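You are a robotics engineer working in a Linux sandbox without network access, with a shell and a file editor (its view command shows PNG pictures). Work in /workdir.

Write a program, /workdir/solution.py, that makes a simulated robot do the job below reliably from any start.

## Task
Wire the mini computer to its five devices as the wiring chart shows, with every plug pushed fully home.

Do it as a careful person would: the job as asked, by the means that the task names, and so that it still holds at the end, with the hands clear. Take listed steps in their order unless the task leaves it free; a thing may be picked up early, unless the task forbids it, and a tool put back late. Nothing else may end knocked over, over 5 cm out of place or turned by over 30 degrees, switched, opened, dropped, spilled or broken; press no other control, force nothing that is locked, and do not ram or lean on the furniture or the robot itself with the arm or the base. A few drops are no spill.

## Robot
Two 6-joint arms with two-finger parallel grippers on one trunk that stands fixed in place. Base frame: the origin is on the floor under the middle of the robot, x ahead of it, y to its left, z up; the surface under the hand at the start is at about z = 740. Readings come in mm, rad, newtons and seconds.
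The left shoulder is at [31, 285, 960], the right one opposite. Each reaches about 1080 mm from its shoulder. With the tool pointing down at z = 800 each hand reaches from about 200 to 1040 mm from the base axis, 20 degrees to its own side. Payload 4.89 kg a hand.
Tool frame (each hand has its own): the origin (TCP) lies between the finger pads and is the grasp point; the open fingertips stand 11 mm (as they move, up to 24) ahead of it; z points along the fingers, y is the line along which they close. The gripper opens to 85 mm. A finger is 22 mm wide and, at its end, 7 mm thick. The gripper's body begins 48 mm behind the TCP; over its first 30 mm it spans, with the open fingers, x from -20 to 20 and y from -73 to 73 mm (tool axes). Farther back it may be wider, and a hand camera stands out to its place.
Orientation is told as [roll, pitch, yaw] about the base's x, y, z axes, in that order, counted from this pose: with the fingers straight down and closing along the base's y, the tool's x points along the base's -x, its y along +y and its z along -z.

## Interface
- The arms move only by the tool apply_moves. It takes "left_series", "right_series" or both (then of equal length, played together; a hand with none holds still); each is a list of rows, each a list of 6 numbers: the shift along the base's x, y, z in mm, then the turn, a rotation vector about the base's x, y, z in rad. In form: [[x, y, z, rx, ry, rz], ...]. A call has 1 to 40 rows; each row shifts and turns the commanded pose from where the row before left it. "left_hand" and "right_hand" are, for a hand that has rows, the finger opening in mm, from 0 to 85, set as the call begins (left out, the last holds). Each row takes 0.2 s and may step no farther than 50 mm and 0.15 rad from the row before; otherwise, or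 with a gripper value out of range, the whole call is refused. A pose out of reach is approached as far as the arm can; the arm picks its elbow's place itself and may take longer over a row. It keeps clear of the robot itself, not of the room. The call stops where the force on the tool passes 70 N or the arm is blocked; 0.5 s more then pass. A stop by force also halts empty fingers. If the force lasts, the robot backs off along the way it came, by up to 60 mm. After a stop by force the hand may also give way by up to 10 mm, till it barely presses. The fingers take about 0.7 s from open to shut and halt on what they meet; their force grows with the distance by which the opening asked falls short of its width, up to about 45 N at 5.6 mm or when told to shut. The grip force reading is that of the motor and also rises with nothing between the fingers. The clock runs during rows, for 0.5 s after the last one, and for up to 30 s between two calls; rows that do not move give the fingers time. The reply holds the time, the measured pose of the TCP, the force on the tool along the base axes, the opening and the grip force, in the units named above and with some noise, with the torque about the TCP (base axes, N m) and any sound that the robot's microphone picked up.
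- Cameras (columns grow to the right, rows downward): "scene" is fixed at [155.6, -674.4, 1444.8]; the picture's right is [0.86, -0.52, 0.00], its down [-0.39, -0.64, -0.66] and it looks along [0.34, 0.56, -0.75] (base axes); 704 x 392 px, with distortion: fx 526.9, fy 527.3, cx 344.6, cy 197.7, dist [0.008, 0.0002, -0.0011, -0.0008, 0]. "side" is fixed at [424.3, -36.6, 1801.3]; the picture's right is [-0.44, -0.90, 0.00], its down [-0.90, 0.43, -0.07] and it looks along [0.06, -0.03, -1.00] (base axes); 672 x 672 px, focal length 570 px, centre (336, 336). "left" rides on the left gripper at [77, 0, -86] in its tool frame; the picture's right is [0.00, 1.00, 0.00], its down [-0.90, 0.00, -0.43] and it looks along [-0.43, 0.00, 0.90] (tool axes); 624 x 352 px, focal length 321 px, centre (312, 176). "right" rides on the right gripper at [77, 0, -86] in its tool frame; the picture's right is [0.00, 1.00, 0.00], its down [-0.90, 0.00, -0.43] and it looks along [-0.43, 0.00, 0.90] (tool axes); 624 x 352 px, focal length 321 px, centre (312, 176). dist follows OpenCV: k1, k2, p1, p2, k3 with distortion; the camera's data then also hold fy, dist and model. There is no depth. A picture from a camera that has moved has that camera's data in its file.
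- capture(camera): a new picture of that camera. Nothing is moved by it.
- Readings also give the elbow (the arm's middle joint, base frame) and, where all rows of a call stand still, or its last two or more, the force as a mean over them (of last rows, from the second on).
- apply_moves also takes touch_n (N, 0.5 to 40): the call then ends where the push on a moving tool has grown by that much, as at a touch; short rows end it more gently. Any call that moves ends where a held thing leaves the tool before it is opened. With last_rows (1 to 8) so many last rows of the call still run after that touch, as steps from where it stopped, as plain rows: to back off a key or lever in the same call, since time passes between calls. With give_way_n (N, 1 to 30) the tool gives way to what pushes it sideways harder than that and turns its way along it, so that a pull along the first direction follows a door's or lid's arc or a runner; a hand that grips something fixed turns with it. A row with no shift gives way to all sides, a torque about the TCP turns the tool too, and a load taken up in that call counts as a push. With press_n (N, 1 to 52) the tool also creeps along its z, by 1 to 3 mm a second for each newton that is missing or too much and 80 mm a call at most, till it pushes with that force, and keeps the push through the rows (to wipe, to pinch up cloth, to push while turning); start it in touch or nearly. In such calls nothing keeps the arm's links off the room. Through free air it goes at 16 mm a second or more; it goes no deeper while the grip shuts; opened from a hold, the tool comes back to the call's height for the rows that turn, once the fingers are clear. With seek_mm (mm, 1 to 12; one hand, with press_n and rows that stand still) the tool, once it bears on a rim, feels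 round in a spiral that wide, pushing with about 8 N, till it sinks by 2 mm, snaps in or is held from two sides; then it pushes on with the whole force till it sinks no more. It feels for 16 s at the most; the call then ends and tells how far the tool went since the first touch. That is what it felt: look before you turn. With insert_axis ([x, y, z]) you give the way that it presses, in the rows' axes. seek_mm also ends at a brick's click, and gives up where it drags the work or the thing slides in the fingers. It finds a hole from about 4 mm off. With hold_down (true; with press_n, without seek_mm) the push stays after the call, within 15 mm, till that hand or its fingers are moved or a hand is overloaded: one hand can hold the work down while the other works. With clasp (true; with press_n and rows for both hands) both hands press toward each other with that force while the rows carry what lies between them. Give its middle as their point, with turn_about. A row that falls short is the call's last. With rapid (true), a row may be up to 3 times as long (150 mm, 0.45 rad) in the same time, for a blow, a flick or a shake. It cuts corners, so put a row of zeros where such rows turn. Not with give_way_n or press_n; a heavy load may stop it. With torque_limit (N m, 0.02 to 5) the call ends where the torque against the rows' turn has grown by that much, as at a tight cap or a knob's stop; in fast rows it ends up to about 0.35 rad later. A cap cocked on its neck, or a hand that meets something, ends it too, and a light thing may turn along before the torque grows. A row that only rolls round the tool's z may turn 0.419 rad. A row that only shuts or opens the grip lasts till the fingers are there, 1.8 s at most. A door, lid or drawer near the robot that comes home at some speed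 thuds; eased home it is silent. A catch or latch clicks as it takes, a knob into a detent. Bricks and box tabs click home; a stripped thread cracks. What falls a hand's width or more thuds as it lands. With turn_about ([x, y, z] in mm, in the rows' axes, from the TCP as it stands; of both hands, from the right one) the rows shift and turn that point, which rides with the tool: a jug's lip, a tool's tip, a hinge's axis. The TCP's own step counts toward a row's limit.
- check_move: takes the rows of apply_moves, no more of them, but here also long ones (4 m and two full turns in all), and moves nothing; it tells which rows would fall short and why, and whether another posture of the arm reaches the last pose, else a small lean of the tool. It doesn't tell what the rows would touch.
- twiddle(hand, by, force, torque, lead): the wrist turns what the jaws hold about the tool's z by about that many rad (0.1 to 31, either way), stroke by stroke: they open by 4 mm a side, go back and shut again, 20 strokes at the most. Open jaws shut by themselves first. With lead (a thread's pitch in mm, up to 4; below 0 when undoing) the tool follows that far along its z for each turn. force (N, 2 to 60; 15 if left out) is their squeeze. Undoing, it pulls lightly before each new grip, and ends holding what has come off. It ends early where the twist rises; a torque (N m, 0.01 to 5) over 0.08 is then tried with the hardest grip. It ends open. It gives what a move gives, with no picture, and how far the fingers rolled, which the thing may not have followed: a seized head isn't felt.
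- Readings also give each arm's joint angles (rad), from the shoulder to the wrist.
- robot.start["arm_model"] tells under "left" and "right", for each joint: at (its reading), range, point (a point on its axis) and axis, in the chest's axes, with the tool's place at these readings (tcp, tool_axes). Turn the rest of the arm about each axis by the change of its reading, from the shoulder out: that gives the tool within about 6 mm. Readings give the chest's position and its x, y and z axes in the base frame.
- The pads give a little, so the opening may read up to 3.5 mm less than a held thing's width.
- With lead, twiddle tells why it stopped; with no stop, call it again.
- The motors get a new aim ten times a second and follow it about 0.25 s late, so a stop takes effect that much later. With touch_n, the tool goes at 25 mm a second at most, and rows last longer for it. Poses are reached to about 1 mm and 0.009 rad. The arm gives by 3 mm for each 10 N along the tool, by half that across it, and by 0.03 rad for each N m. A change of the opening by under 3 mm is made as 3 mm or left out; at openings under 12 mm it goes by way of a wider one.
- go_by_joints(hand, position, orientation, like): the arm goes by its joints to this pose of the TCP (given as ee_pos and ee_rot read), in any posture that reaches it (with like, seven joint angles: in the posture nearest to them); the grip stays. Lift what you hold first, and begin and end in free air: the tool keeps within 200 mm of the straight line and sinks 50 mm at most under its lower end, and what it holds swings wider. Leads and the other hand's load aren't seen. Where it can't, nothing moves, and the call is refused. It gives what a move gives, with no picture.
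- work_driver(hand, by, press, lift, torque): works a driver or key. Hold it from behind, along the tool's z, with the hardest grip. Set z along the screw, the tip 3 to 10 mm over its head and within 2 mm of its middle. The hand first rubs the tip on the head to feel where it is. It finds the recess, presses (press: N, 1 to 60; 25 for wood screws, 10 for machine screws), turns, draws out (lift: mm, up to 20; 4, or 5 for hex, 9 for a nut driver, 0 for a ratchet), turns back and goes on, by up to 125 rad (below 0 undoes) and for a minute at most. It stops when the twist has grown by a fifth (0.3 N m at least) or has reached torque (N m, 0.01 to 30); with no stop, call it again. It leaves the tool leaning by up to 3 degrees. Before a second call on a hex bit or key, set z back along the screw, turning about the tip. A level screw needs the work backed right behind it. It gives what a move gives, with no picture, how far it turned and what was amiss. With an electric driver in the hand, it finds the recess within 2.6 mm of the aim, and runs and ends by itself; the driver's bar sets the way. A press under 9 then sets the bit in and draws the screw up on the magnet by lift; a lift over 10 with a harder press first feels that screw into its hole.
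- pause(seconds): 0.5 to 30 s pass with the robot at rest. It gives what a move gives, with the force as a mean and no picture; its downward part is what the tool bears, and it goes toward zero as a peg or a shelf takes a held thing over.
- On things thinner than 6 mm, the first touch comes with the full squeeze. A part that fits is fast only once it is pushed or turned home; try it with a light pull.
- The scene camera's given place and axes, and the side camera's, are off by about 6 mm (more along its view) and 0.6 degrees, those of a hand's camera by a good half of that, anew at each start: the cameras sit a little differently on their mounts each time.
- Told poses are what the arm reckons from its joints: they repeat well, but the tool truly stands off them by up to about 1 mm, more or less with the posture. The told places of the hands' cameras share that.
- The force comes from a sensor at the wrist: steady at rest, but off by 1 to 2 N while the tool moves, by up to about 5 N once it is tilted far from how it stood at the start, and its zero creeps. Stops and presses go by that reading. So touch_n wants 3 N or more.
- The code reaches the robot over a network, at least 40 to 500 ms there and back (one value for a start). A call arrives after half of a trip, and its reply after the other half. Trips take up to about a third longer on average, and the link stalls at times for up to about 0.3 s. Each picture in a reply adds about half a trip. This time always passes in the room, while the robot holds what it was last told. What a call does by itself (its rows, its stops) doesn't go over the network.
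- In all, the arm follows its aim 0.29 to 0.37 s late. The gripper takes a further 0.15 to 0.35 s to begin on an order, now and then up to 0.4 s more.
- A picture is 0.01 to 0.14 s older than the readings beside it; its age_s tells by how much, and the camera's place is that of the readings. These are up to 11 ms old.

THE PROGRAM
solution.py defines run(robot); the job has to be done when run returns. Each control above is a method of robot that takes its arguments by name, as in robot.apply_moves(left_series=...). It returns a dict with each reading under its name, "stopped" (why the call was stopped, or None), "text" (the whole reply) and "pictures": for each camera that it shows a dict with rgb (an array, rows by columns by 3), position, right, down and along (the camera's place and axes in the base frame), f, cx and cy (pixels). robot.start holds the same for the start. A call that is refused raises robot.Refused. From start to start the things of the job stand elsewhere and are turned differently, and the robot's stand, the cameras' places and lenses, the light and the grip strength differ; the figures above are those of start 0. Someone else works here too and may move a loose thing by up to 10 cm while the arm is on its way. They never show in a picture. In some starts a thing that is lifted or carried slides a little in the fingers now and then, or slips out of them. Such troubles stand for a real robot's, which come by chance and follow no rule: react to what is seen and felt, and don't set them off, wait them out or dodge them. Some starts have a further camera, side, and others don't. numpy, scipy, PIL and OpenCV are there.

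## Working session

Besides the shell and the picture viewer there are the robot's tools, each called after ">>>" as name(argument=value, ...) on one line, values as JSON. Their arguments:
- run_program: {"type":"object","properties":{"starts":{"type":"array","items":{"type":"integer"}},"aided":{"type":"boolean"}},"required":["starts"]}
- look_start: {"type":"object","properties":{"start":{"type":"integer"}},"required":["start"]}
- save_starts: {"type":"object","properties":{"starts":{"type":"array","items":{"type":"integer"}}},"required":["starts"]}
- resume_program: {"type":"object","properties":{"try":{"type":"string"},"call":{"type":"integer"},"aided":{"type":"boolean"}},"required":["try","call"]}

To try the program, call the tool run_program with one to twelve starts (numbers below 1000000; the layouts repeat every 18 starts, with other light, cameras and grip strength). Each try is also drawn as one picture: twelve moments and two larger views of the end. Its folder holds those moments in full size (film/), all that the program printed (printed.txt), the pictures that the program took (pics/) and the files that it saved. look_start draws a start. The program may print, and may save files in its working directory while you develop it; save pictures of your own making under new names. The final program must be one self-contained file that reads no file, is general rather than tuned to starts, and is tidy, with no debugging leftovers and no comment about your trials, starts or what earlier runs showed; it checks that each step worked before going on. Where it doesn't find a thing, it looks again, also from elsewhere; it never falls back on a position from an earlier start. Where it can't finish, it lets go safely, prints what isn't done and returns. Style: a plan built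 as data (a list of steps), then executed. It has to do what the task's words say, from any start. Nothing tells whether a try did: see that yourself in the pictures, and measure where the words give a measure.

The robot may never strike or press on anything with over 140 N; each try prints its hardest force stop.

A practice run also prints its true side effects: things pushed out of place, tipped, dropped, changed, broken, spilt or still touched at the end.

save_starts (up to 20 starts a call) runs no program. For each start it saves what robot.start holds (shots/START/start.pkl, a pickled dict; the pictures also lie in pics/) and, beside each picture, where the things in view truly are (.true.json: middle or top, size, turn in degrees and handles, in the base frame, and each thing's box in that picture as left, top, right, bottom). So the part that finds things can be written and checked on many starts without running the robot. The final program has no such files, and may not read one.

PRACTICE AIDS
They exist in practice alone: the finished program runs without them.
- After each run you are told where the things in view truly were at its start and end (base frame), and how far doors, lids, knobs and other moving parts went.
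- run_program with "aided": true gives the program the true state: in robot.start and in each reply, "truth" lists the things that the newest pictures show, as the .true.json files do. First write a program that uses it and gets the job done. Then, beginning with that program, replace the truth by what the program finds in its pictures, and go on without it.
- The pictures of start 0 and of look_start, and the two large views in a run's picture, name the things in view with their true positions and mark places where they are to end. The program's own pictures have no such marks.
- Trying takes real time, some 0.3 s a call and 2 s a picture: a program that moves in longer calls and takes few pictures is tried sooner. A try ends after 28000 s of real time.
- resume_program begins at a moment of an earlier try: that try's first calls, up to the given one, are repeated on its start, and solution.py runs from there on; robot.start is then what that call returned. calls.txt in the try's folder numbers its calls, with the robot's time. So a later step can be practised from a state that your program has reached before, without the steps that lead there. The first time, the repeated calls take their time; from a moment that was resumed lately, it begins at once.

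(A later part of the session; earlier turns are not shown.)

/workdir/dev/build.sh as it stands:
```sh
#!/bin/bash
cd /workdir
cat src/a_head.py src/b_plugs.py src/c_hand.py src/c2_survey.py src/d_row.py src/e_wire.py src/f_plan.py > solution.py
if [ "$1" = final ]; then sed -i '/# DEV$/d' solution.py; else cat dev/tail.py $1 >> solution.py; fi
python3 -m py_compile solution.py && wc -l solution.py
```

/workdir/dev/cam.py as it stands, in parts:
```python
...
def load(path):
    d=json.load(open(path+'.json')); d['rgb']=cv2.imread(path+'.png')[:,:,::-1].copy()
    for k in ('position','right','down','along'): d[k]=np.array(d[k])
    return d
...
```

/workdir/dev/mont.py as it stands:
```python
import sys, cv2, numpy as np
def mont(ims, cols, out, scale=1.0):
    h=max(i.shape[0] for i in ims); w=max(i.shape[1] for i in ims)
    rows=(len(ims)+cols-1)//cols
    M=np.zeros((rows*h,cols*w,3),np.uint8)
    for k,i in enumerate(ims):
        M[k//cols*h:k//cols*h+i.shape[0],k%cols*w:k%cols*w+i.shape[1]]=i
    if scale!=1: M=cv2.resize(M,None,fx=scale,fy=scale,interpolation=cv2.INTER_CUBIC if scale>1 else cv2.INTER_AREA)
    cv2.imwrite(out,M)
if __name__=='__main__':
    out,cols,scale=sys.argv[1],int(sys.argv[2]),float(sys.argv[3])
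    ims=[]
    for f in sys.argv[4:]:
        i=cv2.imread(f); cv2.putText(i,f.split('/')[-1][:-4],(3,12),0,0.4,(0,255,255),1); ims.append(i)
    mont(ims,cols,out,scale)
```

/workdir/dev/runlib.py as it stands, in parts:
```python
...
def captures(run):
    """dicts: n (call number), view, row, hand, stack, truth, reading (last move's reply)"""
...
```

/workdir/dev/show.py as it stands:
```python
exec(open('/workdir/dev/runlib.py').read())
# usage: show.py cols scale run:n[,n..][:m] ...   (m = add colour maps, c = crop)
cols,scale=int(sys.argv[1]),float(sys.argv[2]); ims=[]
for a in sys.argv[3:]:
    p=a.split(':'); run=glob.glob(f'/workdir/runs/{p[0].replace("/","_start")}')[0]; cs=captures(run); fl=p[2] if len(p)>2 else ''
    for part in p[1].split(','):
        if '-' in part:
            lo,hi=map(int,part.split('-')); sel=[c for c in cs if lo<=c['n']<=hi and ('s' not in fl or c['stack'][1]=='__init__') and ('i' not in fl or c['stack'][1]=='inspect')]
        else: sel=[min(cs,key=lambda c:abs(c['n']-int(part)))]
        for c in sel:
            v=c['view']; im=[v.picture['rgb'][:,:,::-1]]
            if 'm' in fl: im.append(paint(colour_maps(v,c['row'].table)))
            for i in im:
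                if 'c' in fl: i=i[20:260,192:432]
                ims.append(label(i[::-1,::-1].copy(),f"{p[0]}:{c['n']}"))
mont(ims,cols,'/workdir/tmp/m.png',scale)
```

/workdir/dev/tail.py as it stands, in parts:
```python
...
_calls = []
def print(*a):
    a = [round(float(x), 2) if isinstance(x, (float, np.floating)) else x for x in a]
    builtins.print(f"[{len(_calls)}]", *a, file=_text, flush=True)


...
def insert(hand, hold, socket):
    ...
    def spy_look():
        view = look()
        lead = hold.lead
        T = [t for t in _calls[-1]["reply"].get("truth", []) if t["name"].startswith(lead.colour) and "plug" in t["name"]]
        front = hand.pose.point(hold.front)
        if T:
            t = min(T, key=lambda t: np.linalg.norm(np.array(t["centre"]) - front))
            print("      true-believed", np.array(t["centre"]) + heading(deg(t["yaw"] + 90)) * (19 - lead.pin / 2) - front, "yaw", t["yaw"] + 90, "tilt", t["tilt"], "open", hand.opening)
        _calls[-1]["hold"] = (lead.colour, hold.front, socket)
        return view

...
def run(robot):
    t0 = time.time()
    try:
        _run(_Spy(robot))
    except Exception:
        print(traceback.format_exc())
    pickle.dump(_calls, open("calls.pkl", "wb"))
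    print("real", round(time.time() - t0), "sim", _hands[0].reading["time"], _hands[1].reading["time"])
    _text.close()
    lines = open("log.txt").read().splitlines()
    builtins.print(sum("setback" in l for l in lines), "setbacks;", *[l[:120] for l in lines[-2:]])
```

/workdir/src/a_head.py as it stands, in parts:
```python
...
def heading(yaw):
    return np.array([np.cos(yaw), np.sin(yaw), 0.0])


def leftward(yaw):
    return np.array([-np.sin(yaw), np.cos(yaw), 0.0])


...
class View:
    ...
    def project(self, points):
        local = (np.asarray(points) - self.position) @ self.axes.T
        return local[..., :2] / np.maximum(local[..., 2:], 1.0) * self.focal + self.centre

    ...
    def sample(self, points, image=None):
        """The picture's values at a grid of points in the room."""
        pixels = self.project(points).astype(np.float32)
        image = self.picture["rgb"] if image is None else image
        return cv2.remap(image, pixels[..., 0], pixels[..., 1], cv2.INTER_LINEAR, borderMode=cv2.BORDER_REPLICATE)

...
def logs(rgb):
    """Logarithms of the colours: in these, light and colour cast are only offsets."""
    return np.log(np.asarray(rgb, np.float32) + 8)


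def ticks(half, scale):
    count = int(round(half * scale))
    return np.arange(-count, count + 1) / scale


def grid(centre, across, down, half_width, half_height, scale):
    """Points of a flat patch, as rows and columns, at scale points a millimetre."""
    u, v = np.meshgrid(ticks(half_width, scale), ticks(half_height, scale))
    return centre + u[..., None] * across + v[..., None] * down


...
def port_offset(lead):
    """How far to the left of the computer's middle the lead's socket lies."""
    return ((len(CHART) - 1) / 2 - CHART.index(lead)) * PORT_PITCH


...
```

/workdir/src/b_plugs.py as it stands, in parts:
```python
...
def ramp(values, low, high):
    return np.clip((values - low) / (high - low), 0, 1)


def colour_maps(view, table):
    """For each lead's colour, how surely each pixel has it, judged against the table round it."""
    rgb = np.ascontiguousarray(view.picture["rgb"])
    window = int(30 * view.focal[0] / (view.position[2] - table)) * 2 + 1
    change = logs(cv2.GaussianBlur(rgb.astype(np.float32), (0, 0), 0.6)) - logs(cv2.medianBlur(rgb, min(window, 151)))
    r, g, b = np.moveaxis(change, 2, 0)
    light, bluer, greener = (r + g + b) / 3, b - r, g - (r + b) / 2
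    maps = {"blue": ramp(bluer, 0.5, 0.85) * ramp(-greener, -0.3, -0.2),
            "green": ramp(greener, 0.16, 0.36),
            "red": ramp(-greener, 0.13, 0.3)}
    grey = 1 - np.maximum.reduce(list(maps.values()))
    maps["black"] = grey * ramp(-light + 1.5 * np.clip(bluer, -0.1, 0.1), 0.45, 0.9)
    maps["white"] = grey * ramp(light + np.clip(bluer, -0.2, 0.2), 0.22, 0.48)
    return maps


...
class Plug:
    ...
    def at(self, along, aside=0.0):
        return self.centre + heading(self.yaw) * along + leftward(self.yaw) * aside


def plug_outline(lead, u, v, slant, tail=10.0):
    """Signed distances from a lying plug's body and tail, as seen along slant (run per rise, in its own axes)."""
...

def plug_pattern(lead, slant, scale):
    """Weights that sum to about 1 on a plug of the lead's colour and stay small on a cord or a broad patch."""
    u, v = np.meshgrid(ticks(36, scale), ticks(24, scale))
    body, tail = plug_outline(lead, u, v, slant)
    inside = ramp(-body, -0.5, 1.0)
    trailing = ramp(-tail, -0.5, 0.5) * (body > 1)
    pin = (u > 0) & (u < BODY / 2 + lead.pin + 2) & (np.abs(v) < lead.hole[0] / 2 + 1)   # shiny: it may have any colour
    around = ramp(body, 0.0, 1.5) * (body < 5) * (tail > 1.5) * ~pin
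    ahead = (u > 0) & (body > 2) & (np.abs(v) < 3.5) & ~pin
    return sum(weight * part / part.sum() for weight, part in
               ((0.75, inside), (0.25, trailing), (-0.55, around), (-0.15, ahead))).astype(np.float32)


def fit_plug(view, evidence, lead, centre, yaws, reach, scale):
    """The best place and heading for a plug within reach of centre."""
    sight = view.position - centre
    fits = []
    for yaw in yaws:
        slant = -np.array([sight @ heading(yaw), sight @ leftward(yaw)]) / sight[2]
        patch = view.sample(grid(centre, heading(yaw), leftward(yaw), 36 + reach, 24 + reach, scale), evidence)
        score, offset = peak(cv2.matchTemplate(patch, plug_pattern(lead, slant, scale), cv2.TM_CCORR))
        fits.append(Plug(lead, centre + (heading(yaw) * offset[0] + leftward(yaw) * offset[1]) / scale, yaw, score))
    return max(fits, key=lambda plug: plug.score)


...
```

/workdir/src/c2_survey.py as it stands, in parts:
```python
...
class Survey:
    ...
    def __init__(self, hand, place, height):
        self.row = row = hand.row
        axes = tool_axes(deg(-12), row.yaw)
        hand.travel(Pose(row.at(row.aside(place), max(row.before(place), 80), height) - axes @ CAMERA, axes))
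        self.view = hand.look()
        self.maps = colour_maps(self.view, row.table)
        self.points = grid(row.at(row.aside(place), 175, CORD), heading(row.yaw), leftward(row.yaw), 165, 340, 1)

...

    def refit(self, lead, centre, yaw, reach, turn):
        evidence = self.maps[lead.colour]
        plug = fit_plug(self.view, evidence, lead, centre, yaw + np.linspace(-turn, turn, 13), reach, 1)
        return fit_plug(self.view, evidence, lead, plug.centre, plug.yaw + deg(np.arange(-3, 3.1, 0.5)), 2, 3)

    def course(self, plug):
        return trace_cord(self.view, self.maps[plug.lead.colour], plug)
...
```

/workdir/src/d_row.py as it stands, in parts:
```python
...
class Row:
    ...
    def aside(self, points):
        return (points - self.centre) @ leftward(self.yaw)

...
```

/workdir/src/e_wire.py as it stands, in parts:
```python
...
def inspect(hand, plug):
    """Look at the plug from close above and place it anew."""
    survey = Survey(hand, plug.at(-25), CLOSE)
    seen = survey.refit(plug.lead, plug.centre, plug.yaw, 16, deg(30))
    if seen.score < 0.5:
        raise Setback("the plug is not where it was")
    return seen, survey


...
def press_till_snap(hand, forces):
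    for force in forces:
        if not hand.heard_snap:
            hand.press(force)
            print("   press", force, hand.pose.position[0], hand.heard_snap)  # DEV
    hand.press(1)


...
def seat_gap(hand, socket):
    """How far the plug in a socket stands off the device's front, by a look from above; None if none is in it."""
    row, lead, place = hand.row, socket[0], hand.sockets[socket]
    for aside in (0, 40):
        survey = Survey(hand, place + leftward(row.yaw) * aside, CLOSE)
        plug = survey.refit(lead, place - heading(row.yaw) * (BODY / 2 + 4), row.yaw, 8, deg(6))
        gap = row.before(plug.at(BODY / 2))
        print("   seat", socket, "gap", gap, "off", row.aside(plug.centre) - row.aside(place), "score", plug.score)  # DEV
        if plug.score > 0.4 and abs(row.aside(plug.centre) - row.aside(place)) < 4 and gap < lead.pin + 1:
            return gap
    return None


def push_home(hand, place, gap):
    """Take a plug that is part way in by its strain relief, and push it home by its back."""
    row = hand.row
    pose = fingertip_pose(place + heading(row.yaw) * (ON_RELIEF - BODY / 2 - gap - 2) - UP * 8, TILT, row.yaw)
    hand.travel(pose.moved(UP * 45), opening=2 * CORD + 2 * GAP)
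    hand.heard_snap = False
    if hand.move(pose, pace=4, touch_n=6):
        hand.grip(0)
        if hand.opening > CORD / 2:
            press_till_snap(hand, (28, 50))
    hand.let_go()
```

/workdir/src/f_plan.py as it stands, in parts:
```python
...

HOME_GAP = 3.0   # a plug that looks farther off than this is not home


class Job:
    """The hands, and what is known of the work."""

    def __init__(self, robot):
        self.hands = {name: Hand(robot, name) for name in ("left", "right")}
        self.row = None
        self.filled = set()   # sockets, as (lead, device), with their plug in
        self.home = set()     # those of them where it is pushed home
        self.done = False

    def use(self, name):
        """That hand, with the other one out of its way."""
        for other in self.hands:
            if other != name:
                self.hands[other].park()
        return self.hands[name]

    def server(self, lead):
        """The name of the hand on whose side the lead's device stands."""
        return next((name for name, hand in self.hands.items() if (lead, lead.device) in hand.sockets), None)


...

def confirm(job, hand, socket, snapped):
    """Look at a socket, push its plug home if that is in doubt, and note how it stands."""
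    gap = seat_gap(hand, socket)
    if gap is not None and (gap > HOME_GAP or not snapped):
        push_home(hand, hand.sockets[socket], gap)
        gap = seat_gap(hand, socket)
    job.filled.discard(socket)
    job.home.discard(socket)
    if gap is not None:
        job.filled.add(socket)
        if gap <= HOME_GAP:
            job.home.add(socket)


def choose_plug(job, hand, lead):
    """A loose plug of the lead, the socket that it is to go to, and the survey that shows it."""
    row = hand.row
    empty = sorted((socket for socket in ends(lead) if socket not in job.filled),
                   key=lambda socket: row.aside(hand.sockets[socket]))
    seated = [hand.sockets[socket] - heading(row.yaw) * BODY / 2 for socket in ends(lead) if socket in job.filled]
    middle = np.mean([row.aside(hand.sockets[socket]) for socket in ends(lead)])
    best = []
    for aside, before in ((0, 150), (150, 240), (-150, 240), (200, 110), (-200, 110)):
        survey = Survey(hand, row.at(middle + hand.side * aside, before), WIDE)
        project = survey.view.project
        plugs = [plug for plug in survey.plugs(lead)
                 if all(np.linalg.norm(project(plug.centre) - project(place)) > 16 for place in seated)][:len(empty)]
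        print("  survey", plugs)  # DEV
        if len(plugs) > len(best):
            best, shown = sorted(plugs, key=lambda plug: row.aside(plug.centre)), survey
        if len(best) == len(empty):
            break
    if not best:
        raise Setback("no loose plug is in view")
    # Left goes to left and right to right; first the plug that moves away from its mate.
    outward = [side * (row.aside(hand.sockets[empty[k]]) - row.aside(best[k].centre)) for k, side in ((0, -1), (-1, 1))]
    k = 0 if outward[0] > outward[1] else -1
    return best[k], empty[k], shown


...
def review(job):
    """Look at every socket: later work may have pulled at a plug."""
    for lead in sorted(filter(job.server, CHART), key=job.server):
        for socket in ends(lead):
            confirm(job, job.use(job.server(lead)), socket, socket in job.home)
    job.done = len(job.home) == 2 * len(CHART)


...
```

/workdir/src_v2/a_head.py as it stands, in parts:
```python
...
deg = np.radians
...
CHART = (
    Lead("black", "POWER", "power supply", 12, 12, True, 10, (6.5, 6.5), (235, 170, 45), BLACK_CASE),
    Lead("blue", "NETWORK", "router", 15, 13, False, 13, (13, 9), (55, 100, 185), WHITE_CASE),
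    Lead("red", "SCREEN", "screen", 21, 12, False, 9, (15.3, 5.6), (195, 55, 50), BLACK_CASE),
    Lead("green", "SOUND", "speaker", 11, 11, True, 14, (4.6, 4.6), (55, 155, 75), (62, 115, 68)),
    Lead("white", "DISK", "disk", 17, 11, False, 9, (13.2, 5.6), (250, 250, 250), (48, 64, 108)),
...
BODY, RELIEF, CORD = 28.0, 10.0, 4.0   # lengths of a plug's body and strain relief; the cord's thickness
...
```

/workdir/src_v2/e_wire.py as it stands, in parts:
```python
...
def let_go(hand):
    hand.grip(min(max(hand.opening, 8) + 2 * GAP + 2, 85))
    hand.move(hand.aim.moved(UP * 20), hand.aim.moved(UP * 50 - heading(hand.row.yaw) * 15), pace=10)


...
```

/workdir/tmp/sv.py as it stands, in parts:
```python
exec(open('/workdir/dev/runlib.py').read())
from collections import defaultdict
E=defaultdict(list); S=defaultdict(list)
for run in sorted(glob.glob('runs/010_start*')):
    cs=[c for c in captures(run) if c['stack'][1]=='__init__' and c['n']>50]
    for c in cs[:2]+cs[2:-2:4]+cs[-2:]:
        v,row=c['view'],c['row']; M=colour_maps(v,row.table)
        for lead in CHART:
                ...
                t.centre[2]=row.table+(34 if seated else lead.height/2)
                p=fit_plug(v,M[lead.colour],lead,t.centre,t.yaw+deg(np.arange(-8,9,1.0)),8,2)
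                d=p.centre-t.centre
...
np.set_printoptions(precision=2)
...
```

```bash
cd /workdir && python3 - <<'E'
p='src/b_plugs.py'; s=open(p).read()
s=s.replace('''def colour_maps(view, table):
    """For each lead's colour, how surely each pixel has it, judged against the table round it."""
    rgb = np.ascontiguousarray(view.picture["rgb"])
    window = int(30 * view.focal[0] / (view.position[2] - table)) * 2 + 1
    change = logs(cv2.GaussianBlur(rgb.astype(np.float32), (0, 0), 0.6)) - logs(cv2.medianBlur(rgb, min(window, 151)))
''','''def colour_maps(view, row):
    """For each lead's colour, how surely each pixel has it, judged against the table round it."""
    rgb = np.ascontiguousarray(view.picture["rgb"])
    rows = int(np.clip(view.project(row.at(row.aside(view.position), 0, 0))[1], 10, view.size[1]))   # that show the table
    table = cv2.copyMakeBorder(rgb[:rows], 0, len(rgb) - rows, 0, 0, cv2.BORDER_REFLECT)
    window = int(32 * view.focal[0] / (view.position[2] - row.table)) * 2 + 1
    change = logs(cv2.GaussianBlur(rgb.astype(np.float32), (0, 0), 0.6)) - logs(cv2.medianBlur(table, min(window, 151)))
''')
s=s.replace('''def plug_pattern(lead, slant, scale):
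    """Weights that sum to about 1 on a plug of the lead's colour and stay small on a cord or a broad patch."""
    u, v = np.meshgrid(ticks(36, scale), ticks(24, scale))
    body, tail = plug_outline(lead, u, v, slant)
    inside = ramp(-body, -0.5, 1.0)
''','''def plug_pattern(lead, slant, scale, seated):
    """Weights that sum to about 1 on a plug of the lead's colour and stay small on a cord or a broad patch.

    Of a seated plug only the rear half counts: the rest is seen against its device.
    """
    u, v = np.meshgrid(ticks(36, scale), ticks(24, scale))
    body, tail = plug_outline(lead, u, v, slant)
    inside = ramp(-body, -0.5, 1.0)
''')
s=s.replace('''    return sum(weight * part / part.sum() for weight, part in
               ((0.75, inside), (0.25, trailing), (-0.55, around), (-0.15, ahead))).astype(np.float32)
''','''    parts = ((0.75, inside), (0.25, trailing), (-0.55, around), (-0.15, ahead))
    if seated:
        parts = ((0.85, inside * (u < 0)), (0.15, trailing), (-0.8, around * (u < 0)))
    return sum(weight * part / part.sum() for weight, part in parts).astype(np.float32)
''')
s=s.replace("def fit_plug(view, evidence, lead, centre, yaws, reach, scale):","def fit_plug(view, evidence, lead, centre, yaws, reach, scale, seated=False):")
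s=s.replace("plug_pattern(lead, slant, scale), cv2","plug_pattern(lead, slant, scale, seated), cv2")
open(p,'w').write(s)
p='src/c2_survey.py'; s=open(p).read()
s=s.replace("colour_maps(self.view, row.table)","colour_maps(self.view, row)")
s=s.replace('''    def refit(self, lead, centre, yaw, reach, turn):
        evidence = self.maps[lead.colour]
        plug = fit_plug(self.view, evidence, lead, centre, yaw + np.linspace(-turn, turn, 13), reach, 1)
        return fit_plug(self.view, evidence, lead, plug.centre, plug.yaw + deg(np.arange(-3, 3.1, 0.5)), 2, 3)

''','')
open(p,'w').write(s)
p='src/e_wire.py'; s=open(p).read()
s=s.replace('''    seen = survey.refit(plug.lead, plug.centre, plug.yaw, 16, deg(30))
''','''    view, evidence = survey.view, survey.maps[plug.lead.colour]
    seen = fit_plug(view, evidence, plug.lead, plug.centre, plug.yaw + deg(np.arange(-30, 31, 5)), 14, 1)
    seen = fit_plug(view, evidence, plug.lead, seen.centre, seen.yaw + deg(np.arange(-4, 4.1, 0.5)), 2, 3)
''')
s=s.replace('''        plug = survey.refit(lead, place - heading(row.yaw) * (BODY / 2 + 4), row.yaw, 8, deg(6))
''','''        plug = fit_plug(survey.view, survey.maps[lead.colour], lead, place - heading(row.yaw) * (BODY / 2 + 6),
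                        [row.yaw], 12, 3, seated=True)
''')
open(p,'w').write(s)
for p in ('tmp/sv.py','dev/show.py'):
    s=open(p).read().replace("colour_maps(v,row.table)","colour_maps(v,row)").replace("colour_maps(v,c['row'].table)","colour_maps(v,c['row'])")
    s=s.replace("t.yaw+deg(np.arange(-8,9,1.0)),8,2)","[t.yaw] if seated else t.yaw+deg(np.arange(-8,9,1.0)),8,2,seated)").replace(">130 or",">200 or")
    open(p,'w').write(s)
E
python3 tmp/sv.py
```

```text
black 41 mean [ 0.88  0.28  0.24  0.84 98.26] std [ 0.93  0.96  0.76  0.07 43.2 ] min [-1.48 -1.24 -1.    0.65  6.9 ] max [  2.76   2.42   2.     0.92 157.54]
blue 44 mean [  0.92  -0.19   1.     0.87 112.73] std [ 1.12  0.9   0.74  0.02 36.19] min [-1.43 -2.01 -1.    0.79 26.73] max [  3.8    1.86   2.     0.93 185.86]
white 63 mean [ 1.69 -0.59  0.21  0.78 61.97] std [ 2.02  1.73  2.46  0.07 25.3 ] min [-0.36 -5.27 -6.    0.62 30.52] max [  8.     2.17   4.     0.91 146.67]
red 78 mean [ -0.03  -0.03  -0.05   0.87 102.99] std [ 0.79  0.75  1.52  0.1  38.35] min [-2.57 -1.56 -8.    0.49 28.14] max [  1.53   1.95   3.     0.94 190.36]
green 51 mean [ -0.34  -0.16  -0.61   0.92 104.34] std [ 0.66  0.66  0.53  0.04 46.17] min [-2.15 -1.58 -2.    0.75 31.32] max [  0.78   1.34   0.     0.96 178.13]

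black 18 mean [ 5.86 -0.37  0.    0.76 -5.84] std [2.52 0.89 0.   0.07 2.55] min [-0.2  -2.06  0.    0.59 -8.86] max [ 8.    1.22  0.    0.84 -0.47]
blue 27 mean [ 2.82 -0.31  0.    0.89 -2.57] std [1.02 1.   0.   0.02 0.82] min [ 1.54 -2.16  0.    0.82 -4.28] max [ 4.9   1.21  0.    0.93 -0.84]
red 28 mean [ 2.05 -0.67  0.    0.89 -1.79] std [0.73 1.14 0.   0.03 0.51] min [ 0.39 -2.74  0.    0.83 -3.07] max [ 3.87  1.33  0.    0.94 -0.67]
green 30 mean [ 4.74 -0.51  0.    0.93 -4.91] std [2.66 0.91 0.   0.02 2.63] min [ 0.88 -2.08  0.    0.87 -9.02] max [ 8.    1.1   0.    0.95 -1.28]
white 22 mean [ 1.07 -0.25  0.    0.94 -0.65] std [0.56 0.87 0.   0.04 0.72] min [-0.04 -1.85  0.    0.79 -1.92] max [2.47 1.34 0.   0.97 0.63]
```

```bash
cd /workdir && python3 - <<'E'
p='src/b_plugs.py'; s=open(p).read()
s=s.replace('''    parts = ((0.75, inside), (0.25, trailing), (-0.55, around), (-0.15, ahead))
    if seated:
        parts = ((0.85, inside * (u < 0)), (0.15, trailing), (-0.8, around * (u < 0)))
    return sum(weight * part / part.sum() for weight, part in parts).astype(np.float32)
''','''    parts = ((0.75, inside), (0.25, trailing), (-0.55, around), (-0.15, ahead))
    return sum(weight * part / part.sum() for weight, part in parts).astype(np.float32)
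''')
s=s.replace('''    inside = ramp(-body, -0.5, 1.0)
''','''    if seated:
        outline = np.minimum(body, tail)
        weights = np.clip(0.5 - outline, -1, 1) * (outline < 5) * (u < -2) * (u > -BODY)
        return (weights / weights[weights > 0].sum()).astype(np.float32)
    inside = ramp(-body, -0.5, 1.0)
''')
open(p,'w').write(s)
E
python3 tmp/sv.py | tail -7
```

```text
black 18 mean [ 4.83 -0.36  0.    0.77 -4.81] std [1.76 0.88 0.   0.07 1.58] min [ 1.07 -1.97  0.    0.6  -7.84] max [ 7.51  1.26  0.    0.85 -1.74]
blue 27 mean [ 3.13 -0.28  0.    0.89 -2.88] std [1.01 0.93 0.   0.02 0.81] min [ 1.85 -2.29  0.    0.83 -4.46] max [ 5.21  1.14  0.    0.92 -1.16]
red 28 mean [ 2.48 -0.63  0.    0.89 -2.22] std [0.75 1.14 0.   0.03 0.53] min [ 0.82 -2.74  0.    0.83 -3.57] max [ 4.25  1.42  0.    0.94 -1.19]
green 30 mean [ 2.61 -0.46  0.    0.92 -2.78] std [1.18 0.89 0.   0.02 1.05] min [ 0.6  -1.96  0.    0.87 -4.62] max [ 4.75  1.04  0.    0.94 -0.47]
white 22 mean [ 1.39 -0.29  0.    0.93 -0.96] std [0.6  0.88 0.   0.05 0.78] min [ 0.16 -1.94  0.    0.76 -2.41] max [2.67 1.25 0.   0.97 0.37]
```

```bash
cd /workdir && cat > tmp/sc.py <<'E'
exec(open('/workdir/dev/runlib.py').read())
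ims=[]
for s in (16,13):
  for c in captures(f'runs/010_start{s}')[-2:-1]:
    v,row=c['view'],c['row']; M=colour_maps(v,row)
    a=[];b=[]
    for lead in CHART:
        ctr=row.at(port_offset(lead),14)
        pts=grid(ctr,leftward(row.yaw)*-1,-heading(row.yaw),20,30,6)
        im=np.ascontiguousarray(v.sample(pts)[:,:,::-1]); m=(v.sample(pts,M[lead.colour])*255).astype(np.uint8); m=np.dstack([m]*3).copy()
        sight=v.position-ctr; slant=-np.array([sight@heading(row.yaw),sight@leftward(row.yaw)])/sight[2]
        u=(pts-ctr)@heading(row.yaw); w=(pts-ctr)@leftward(row.yaw)
        o=np.minimum(*plug_outline(lead,u,w,slant))
        for i in (im,m): i[np.abs(o)<0.1]=(0,255,255)
        a.append(im);b.append(m)
    ims+=a+b
mont(ims[:10],5,'tmp/m.png',1)
E
python3 tmp/sc.py
```

```text
(no output)
```

View /workdir/tmp/m.png

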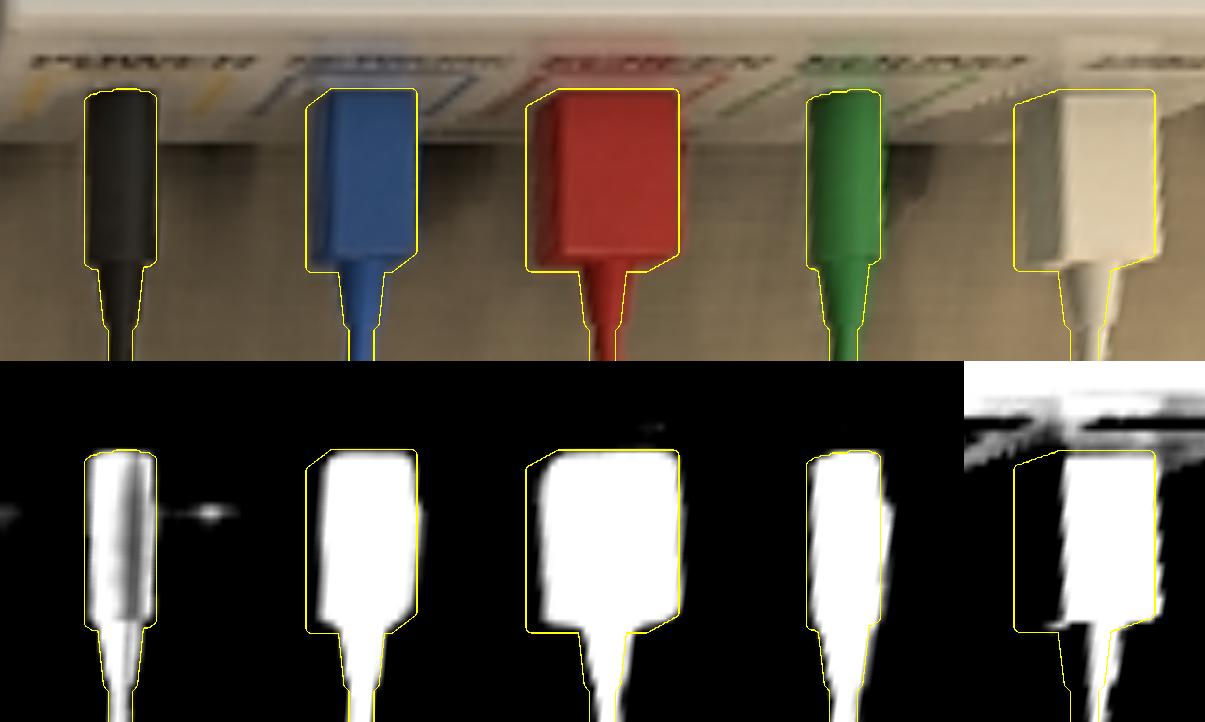

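```bash
cd /workdir && sed -i 's/np.clip(0.5 - outline, -1, 1)/np.clip(-0.5 - outline, -1, 1)/' src/b_plugs.py && python3 tmp/sv.py | tail -6 && python3 - <<'E'
p='src/f_plan.py'; s=open(p).read()
a=s.index("HOME_GAP = 3.0"); b=s.index("class Job:")
s=s[:a]+s[b:]
s=s.replace("        self.home = set()     # those of them where it is pushed home\n","        self.home = {}        # those of them where it is pushed home, with the gap that was seen then\n")
a=s.index("def confirm("); b=s.index("def choose_plug")
s=s[:a]+'''def confirm(job, hand, socket, snapped=False):
    """Look at a socket, push its plug home unless it has just snapped in or has stayed put, and note how it stands."""
    gap, known = seat_gap(hand, socket), job.home.pop(socket, None)
    home = gap is not None and (gap < 3.5 if snapped else known is not None and gap < known + 2)
    if gap is not None and not home:
        snapped = push_home(hand, hand.sockets[socket], max(gap, 0))
        gap = seat_gap(hand, socket)
        home = gap is not None and gap < (3.5 if snapped else 1.0)
    job.filled.discard(socket)
    if gap is not None:
        job.filled.add(socket)
    if home:
        job.home[socket] = gap


'''+s[b:]
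s=s.replace("socket, socket in job.home)","socket)")
open(p,'w').write(s)
p='src/e_wire.py'; s=open(p).read()
s=s.replace('''and push it home by its back."""''','''and push it home by its back. Tells whether it snapped."""''')
s=s.replace('''            press_till_snap(hand, (28, 50))
    hand.let_go()
''','''            press_till_snap(hand, (28, 50))
    hand.let_go()
    return hand.heard_snap
''')
open(p,'w').write(s)
p='dev/tail.py'; s=open(p).read()
s=s.replace('''    lines = open("log.txt").read().splitlines()
    builtins.print(sum("setback" in l for l in lines), "setbacks;", *[l[:120] for l in lines[-2:]])''','''    lines = open("log.txt").read().splitlines()
    builtins.print(sum(" lead: " in l or "setback" in l for l in lines), "setbacks;", sum("lay ready" in l for l in lines), "lays;",
                   sum("probe" in l for l in lines), "probes;", *[l[:120] for l in lines[-2:]])''')
s=s.replace('''        _calls[-1]["hold"] = (lead.colour, hold.front, socket)''','''        _calls[-1]["hold"] = (lead.colour, hold.front, socket)''')
open(p,'w').write(s)
E
dev/build.sh; python3 -m pyflakes solution.py 2>/dev/null | head
```

```text
black 18 mean [ 0.92 -0.39  0.    0.82 -0.9 ] std [1.21 0.87 0.   0.06 0.87] min [-2.   -1.96  0.    0.64 -2.99] max [3.05 1.2  0.   0.88 1.33]
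blue 27 mean [ 1.42 -0.29  0.    0.93 -1.17] std [0.96 0.94 0.   0.02 0.71] min [ 0.24 -2.23  0.    0.88 -2.75] max [3.37 1.13 0.   0.95 0.29]
red 28 mean [ 1.05 -0.64  0.    0.93 -0.79] std [0.71 1.15 0.   0.02 0.5 ] min [-0.45 -2.76  0.    0.88 -2.01] max [2.83 1.4  0.   0.96 0.25]
green 30 mean [-1.4  -0.42  0.    0.93  1.24] std [1.28 0.88 0.   0.01 1.18] min [-4.64 -1.8   0.    0.9  -0.4 ] max [0.69 1.06 0.   0.96 4.77]
white 22 mean [-0.18 -0.29  0.    0.93  0.61] std [0.6  0.87 0.   0.03 0.79] min [-1.35 -1.9   0.    0.82 -0.83] max [1.11 1.26 0.   0.96 1.87]

1061 solution.py
```

>>> run_program(starts=[5,14], aided=true)

```text
start 5: the program ran to its end; ended at 745 s after 312 calls; force stops 0; side effects: none; picture: runs/011_start5/film.png
truly, at the start (base frame, mm): blue network lead middle [265.0, 195.0, 742.0]; blue network plug middle [398.0, 213.0, 746.0], turned -101.0 degrees; blue network plug middle [383.0, 131.0, 746.0], turned -101.0 degrees; black power lead middle [383.0, 78.0, 746.0]; black power plug middle [469.0, 171.0, 746.0], turned -58.0 degrees; black power plug middle [513.0, 99.0, 746.0], turned -58.0 degrees; white disk lead middle [370.0, -43.0, 742.0]; white disk plug middle [483.0, 20.0, 745.0], turned -87.0 degrees; white disk plug middle [503.0, -62.0, 745.0], turned -78.0 degrees; red screen lead middle [277.0, -60.0, 743.0]; red screen plug middle [400.0, -29.0, 746.0], turned -95.0 degrees; red screen plug middle [404.0, -104.0, 746.0], turned -89.0 degrees; green sound lead middle [346.0, -371.0, 742.0]; green sound plug middle [445.0, -280.0, 745.0], turned -66.0 degrees; green sound plug middle [480.0, -357.0, 745.0], turned -66.0 degrees; wiring chart middle [814.0, -10.0, 943.0], turned -90.0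 degrees
truly, at the end (base frame, mm): blue network lead middle [426.0, 141.0, 756.0]; blue network plug middle [542.0, 255.0, 774.0], turned -90.0 degrees; blue network plug middle [542.0, 30.0, 774.0], turned -90.0 degrees; black power lead middle [420.0, 124.0, 757.0]; black power plug middle [541.0, 160.0, 774.0], turned -90.0 degrees; black power plug middle [541.0, 70.0, 774.0], turned -90.0 degrees; white disk lead middle [417.0, -130.0, 754.0]; white disk plug middle [540.0, -90.0, 774.0], turned -90.0 degrees; white disk plug middle [540.0, -170.0, 774.0], turned -90.0 degrees; red screen lead middle [448.0, -178.0, 758.0]; red screen plug middle [539.0, -12.0, 774.0], turned -85.0 degrees; red screen plug middle [540.0, -340.0, 774.0], turned -90.0 degrees; green sound lead middle [424.0, -152.0, 758.0]; green sound plug middle [543.0, -50.0, 774.0], turned -90.0 degrees; green sound plug middle [543.0, -260.0, 774.0], turned -90.0 degrees
0 setbacks; 3 lays; 10 probes; [312] All ten plugs are home. [312] real 795 sim 715.7 744.9

start 14: the program ran to its end; ended at 636 s after 278 calls; force stops 0; side effects: none; picture: runs/011_start14/film.png
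truly, at the start (base frame, mm): blue network lead middle [276.0, 279.0, 743.0]; blue network plug middle [393.0, 345.0, 746.0], turned -79.0 degrees; blue network plug middle [409.0, 261.0, 747.0], turned -78.0 degrees; black power lead middle [319.0, 228.0, 743.0]; black power plug middle [446.0, 190.0, 746.0], turned -125.0 degrees; black power plug middle [398.0, 122.0, 746.0], turned -125.0 degrees; white disk lead middle [384.0, -62.0, 742.0]; white disk plug middle [506.0, -12.0, 745.0], turned -86.0 degrees; white disk plug middle [512.0, -96.0, 745.0], turned -86.0 degrees; red screen lead middle [273.0, -46.0, 743.0]; red screen plug middle [385.0, 33.0, 746.0], turned -73.0 degrees; red screen plug middle [401.0, -54.0, 746.0], turned -70.0 degrees; green sound lead middle [369.0, -172.0, 742.0]; green sound plug middle [504.0, -163.0, 745.0], turned -104.0 degrees; green sound plug middle [483.0, -245.0, 745.0], turned -104.0 degrees; wiring chart middle [814.0, 40.0, 943.0], turned -90.0 degrees
truly, at the end (base frame, mm): blue network lead middle [426.0, 190.0, 756.0]; blue network plug middle [542.0, 305.0, 774.0], turned -90.0 degrees; blue network plug middle [542.0, 80.0, 774.0], turned -90.0 degrees; black power lead middle [417.0, 170.0, 755.0]; black power plug middle [540.0, 210.0, 773.0], turned -91.0 degrees; black power plug middle [541.0, 120.0, 774.0], turned -90.0 degrees; white disk lead middle [419.0, -94.0, 754.0]; white disk plug middle [540.0, -40.0, 774.0], turned -90.0 degrees; white disk plug middle [540.0, -120.0, 774.0], turned -90.0 degrees; red screen lead middle [449.0, -125.0, 762.0]; red screen plug middle [540.0, 40.0, 774.0], turned -89.0 degrees; red screen plug middle [540.0, -290.0, 774.0], turned -90.0 degrees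; green sound lead middle [424.0, -103.0, 756.0]; green sound plug middle [543.0, 0.0, 774.0], turned -90.0 degrees; green sound plug middle [543.0, -210.0, 774.0], turned -90.0 degrees
0 setbacks; 1 lays; 10 probes; [278] All ten plugs are home. [278] real 750 sim 609.1 636.2
```

```bash
cd /workdir && cut -c1-190 runs/011_start5/log.txt; cat runs/011_start5/printed.txt | tail -5
```

```text
[16] left [ 2.2 -2.8 -5.6 -0.  -0.  -0. ] [554.4 -10.4 774. ] 18
[30] right [ 1.9  0.2 -2.6  0.  -0.   0. ] [554.9  -9.8 774.2] 18
[38] right [ 2.   0.3 -2.6  0.  -0.   0. ] [554.9  -9.8 774.3] {green: array([ 555.2, -259.9,  773.9]), white: array([ 555.4, -169.9,  774. ]), red: array([ 555.5, -340.1,  773.9])}
[47] left [ 2.2 -2.9 -5.5 -0.  -0.  -0. ] [554.4 -10.4 774. ] {black: array([554.5, 159.6, 774. ]), blue: array([554.2, 254.5, 774.3])}
[50]   survey [<red [ 404.3 -103.2  746.3] 2deg 0.93>, <red [400.6 -28.3 746.3] -4deg 0.92>]
[52]    inspect <red [ 404.8 -103.8  746.3] 1deg 0.95> clutter [25, 14, 15, 21, 18, 16, 18]
[53]    grip 0 tilt 15.0 turn 0.0
[55]       stop: pick<handle_plug stopped in row 14 (right hand): the force on the tool changed by as much as was asked; the commanded pose now 
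[55]    short 2.12
[56]    opening 20.7
[58]       true-believed [-1.  -0.3 -0.3] yaw 0.0 tilt 90 open 20.7
[61]    probe [0. 0.] 0.44 > 4.75 False
[62]    press 28 533.9 True
[67]    seat (red, 'screen') gap -0.42 off -0.32 score 0.97
[67] seated (red, 'screen')
[69]   survey [<red [409.  -35.7 746.3] 63deg 0.93>]
[71]    inspect <red [409.5 -35.7 746.3] 63deg 0.95> clutter [0, 0, 0, 9, 13, 4, 0]
[72]    grip 0 tilt 15.0 turn 0.0
[74]    short -1.08
[75]    opening 20.7
[77]       true-believed [-1.5  0.4  0.4] yaw 1.0 tilt 88 open 21.3
[80]    probe [0. 0.] 1.59 > 8.43 True
[85]    seat (red, 'computer') gap 0.66 off -0.03 score 0.95
[85] seated (red, 'computer')
[87]   survey [<white [503.8 -62.3 745.8] 14deg 0.90>, <white [484.6  21.  745.8] 5deg 0.82>]
[89]    inspect <white [503.3 -62.6 745.8] 14deg 0.91> clutter [0, 0, 2, 49]
[90]    grip 0 tilt 15.0 turn 0.0
[92]    short 0.62
[93]    opening 16.8
[95]       true-believed [-1.4  0.2  0.2] yaw 0.0 tilt 90 open 16.8
[98]    probe [0. 0.] 2.6 > 4.59 False
[99]    press 28 534.0 True
[104]    seat (white, 'disk') gap -0.17 off -0.09 score 0.86
[104] seated (white, 'disk')
[106]   survey [<white [485.6  20.2 745.8] 19deg 0.83>]
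[108]    inspect <white [486.   19.3 745.8] 18deg 0.87> clutter [0, 3, 0, 0, 0, 0, 0]
[109]    grip 0 tilt 15.0 turn 0.0
[111]    short 0.22
[112]    opening 17.1
[114]       true-believed [-2.8 -0.1 -0.7] yaw 0.0 tilt 90 open 16.8
[117]    probe [0. 0.] 2.6 > 5.83 False
[118]    press 28 535.4 True
[123]    seat (white, 'computer') gap 0.14 off 0.15 score 0.95
[123] seated (white, 'computer')
[125]   survey [<green [ 477.6 -357.9  745.8] 24deg 0.91>, <green [ 443.2 -281.2  745.8] 24deg 0.73>]
[127]    inspect <green [ 443.6 -281.   745.8] 24deg 0.78> clutter [80, 0, 0, 0, 0, 0, 0]
[128]    grip 1 tilt 0.0 turn 0.0
[130]    short 0.33
[131]    opening 8.1
[147]    lay ready <green [ 407.2 -295.   745.8] 10deg 1.00> lift 6
[153]   survey [<green [ 406.9 -294.7  745.8] 12deg 0.91>, <green [ 477.7 -358.1  745.8] 23deg 0.90>]
[155]    inspect <green [ 407.6 -294.5  745.8] 12deg 0.94> clutter [0, 0, 0, 0, 0, 0, 0]
[156]    grip 0 tilt 15.0 turn 0.0
[158]    short 0.02
[159]    opening 10.9
[161]       true-believed [-1.  -0.5 -0.5] yaw 0.0 tilt 90 open 10.9
[164]    probe [0. 0.] 6.19 > 10.75 False
[165]    press 28 534.6 True
[170]    seat (green, 'computer') gap 1.35 off -0.42 score 0.95
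[170] seated (green, 'computer')
[172]   survey [<green [ 477.4 -348.8  745.8] -54deg 0.95>]
[174]    inspect <green [ 477.6 -349.4  745.8] -54deg 0.96> clutter [51, 40, 14, 16, 11, 3, 0]
[175]    grip 2 tilt 0.0 turn 0.0
[177]    short -0.17
[178]    opening 3.1
[179]    lay ready <green [ 431.2 -359.   745.8] -21deg 1.00> lift 6
[185]   survey [<green [ 417.8 -369.6  745.8] -67deg 0.94>]
[187]    inspect <green [ 417.7 -369.9  745.8] -67deg 0.96> clutter [0, 0, 0, 0, 0, 0, 0]
[188]    grip 0 tilt 15.0 turn 0.0
[190]    short -0.58
[191]    opening 10.9
[193]       true-believed [-0.3 -0.3 -0.2] yaw 0.0 tilt 90 open 10.9
[196]    probe [0. 0.] 5.48 > 13.28 True
[201]    seat (green, 'speaker') gap 1.35 off 0.0 score 0.97
[201] seated (green, 'speaker')
[204]   survey [<black [512.3  99.2 746. ] 31deg 0.85>, <black [468.8 170.8 746. ] 31deg 0.74>]
[206]    inspect <black [513.3  98.8 746. ] 32deg 0.91> clutter [0, 0, 0, 0, 0, 0, 0]
[207]    grip 0 tilt 15.0 turn 0.0
[209]    short -0.6
[210]    opening 12.0
[212]       true-believed [ 0.5  0.2 -0.1] yaw 0.0 tilt 91 open 12.0
[215]    probe [0. 0.] 1.31 > 4.78 False
[216]    press 28 533.1 True
[221]    seat (black, 'computer') gap -0.54 off 0.14 score 0.88
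[221] seated (black, 'computer')
[223]   survey [<black [468.4 171.2 746. ] 31deg 0.75>]
[225]    inspect <black [469.4 170.9 746. ] 30deg 0.83> clutter [0, 0, 0, 0, 1, 21, 97]
[226]    grip 0 tilt 15.0 turn 0.0
[228]    short 0.3
[229]    opening 12.0
[231]       true-believed [-0.1  0.5 -0.1] yaw 0.0 tilt 90 open 12.0
[234]    probe [0. 0.] 1.31 > 5.85 False
[235]    press 28 533.2 True
[240]    seat (black, 'power supply') gap -0.66 off -0.21 score 0.78
[240] seated (black, 'power supply')
[242]   survey [<blue [381.2 131.  746.5] -11deg 0.89>, <blue [396.7 213.9 746.5] -10deg 0.88>]
[244]    inspect <blue [382.1 130.5 746.5] -11deg 0.93> clutter [52, 90, 69, 26, 0, 0, 0]
[245]    grip 4 tilt 0.0 turn 0.0
[247]    short -0.68
[248]    opening 3.1
[249]    lay ready <blue [398.4 106.1 746.5] -4deg 1.00> lift 6
[255]   survey [<blue [396.7 214.1 746.5] -10deg 0.88>, <blue [396.6 108.1 746.5] -9deg 0.86>]
[257]    inspect <blue [397.6 108.  746.5] -8deg 0.93> clutter [33, 16, 6, 59, 59, 0, 0]
[258]    grip 0 tilt 15.0 turn 0.0
[260]    short -0.3
[261]    opening 14.8
[263]       true-believed [-0.4  0.5 -0.4] yaw 0.0 tilt 90 open 14.8
[266]    probe [0. 0.] 5.93 > 10.32 False
[267]    press 28 533.9 True
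[272]    seat (blue, 'computer') gap -1.01 off -0.5 score 0.96
[272] seated (blue, 'computer')
[274]   survey [<blue [403.6 217.8 746.5] 39deg 0.86>]
[276]    inspect <blue [404.5 217.2 746.5] 39deg 0.91> clutter [0, 0, 0, 0, 0, 0, 0]
[277]    grip 0 tilt 15.0 turn 0.0
[279]    short 0.5
[280]    opening 14.8
[282]       true-believed [-0.7 -0.1 -0.1] yaw 0.0 tilt 90 open 14.8
[285]    probe [0. 0.] 8.37 > 13.27 True
[290]    seat (blue, 'router') gap -1.35 off -0.44 score 0.96
[290] seated (blue, 'router')
[292]    seat (black, 'computer') gap -1.07 off -0.12 score 0.76
[294]    seat (black, 'power supply') gap -0.9 off -0.3 score 0.81
[296]    seat (blue, 'computer') gap -1.06 off -0.27 score 0.96
[298]    seat (blue, 'router') gap -1.41 off -0.34 score 0.96
[301]    seat (red, 'computer') gap 0.45 off -3.06 score 0.92
[303]    seat (red, 'screen') gap -0.28 off -0.18 score 0.97
[305]    seat (green, 'computer') gap 1.16 off -0.34 score 0.94
[307]    seat (green, 'speaker') gap 1.4 off -0.18 score 0.96
[309]    seat (white, 'computer') gap -0.16 off -0.0 score 0.96
[311]    seat (white, 'disk') gap -0.5 off 0.24 score 0.9
[312] All ten plugs are home.
[312] real 795 sim 715.7 744.9
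0 setbacks; 3 lays; 10 probes; [312] All ten plugs are home. [312] real 795 sim 715.7 744.9
```

```bash
cd /workdir && python3 dev/show.py 3 0.85 011/5:85,123,170,201,272,301; python3 - <<'E'
import pickle
C=pickle.load(open('/workdir/runs/011_start5/calls.pkl','rb'))
last=None
for n,c in enumerate(C,1):
    T=[t for t in c['reply'].get('truth',[]) if t['name'].startswith('red') and 'plug' in t['name'] and abs(t['centre'][1])<30 and t['centre'][0]>530]
    if T and (T[0]['centre'],T[0]['yaw'],T[0]['tilt'])!=last:
        last=(T[0]['centre'],T[0]['yaw'],T[0]['tilt']); print(n,c['stack'][1:4],last)
    if c['reply'].get('heard'): print('   ',n,c['reply']['heard'])
E
```

```text
    62 snap
79 ['<genexpr>', 'move', 'insert'] ([532.0, -10.0, 774.0], -90.0, 89)
80 ['press', 'insert', 'insert'] ([539.0, -10.0, 775.0], -90.0, 88)
    80 snap
81 ['press', 'press_till_snap', 'insert'] ([539.0, -10.0, 774.0], -90.0, 89)
94 ['<genexpr>', 'move', 'carry'] ([539.0, -11.0, 774.0], -88.0, 89)
96 ['<genexpr>', 'move', 'insert'] ([539.0, -11.0, 774.0], -87.0, 89)
    99 snap
116 ['<genexpr>', 'move', 'insert'] ([539.0, -11.0, 774.0], -86.0, 89)
117 ['press', 'insert', 'insert'] ([539.0, -11.0, 774.0], -86.0, 90)
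    118 snap
148 ['<genexpr>', 'move', 'carry'] ([539.0, -12.0, 774.0], -85.0, 90)
    165 snap
    196 snap
    216 snap
    235 snap
    267 snap
    285 snap
```

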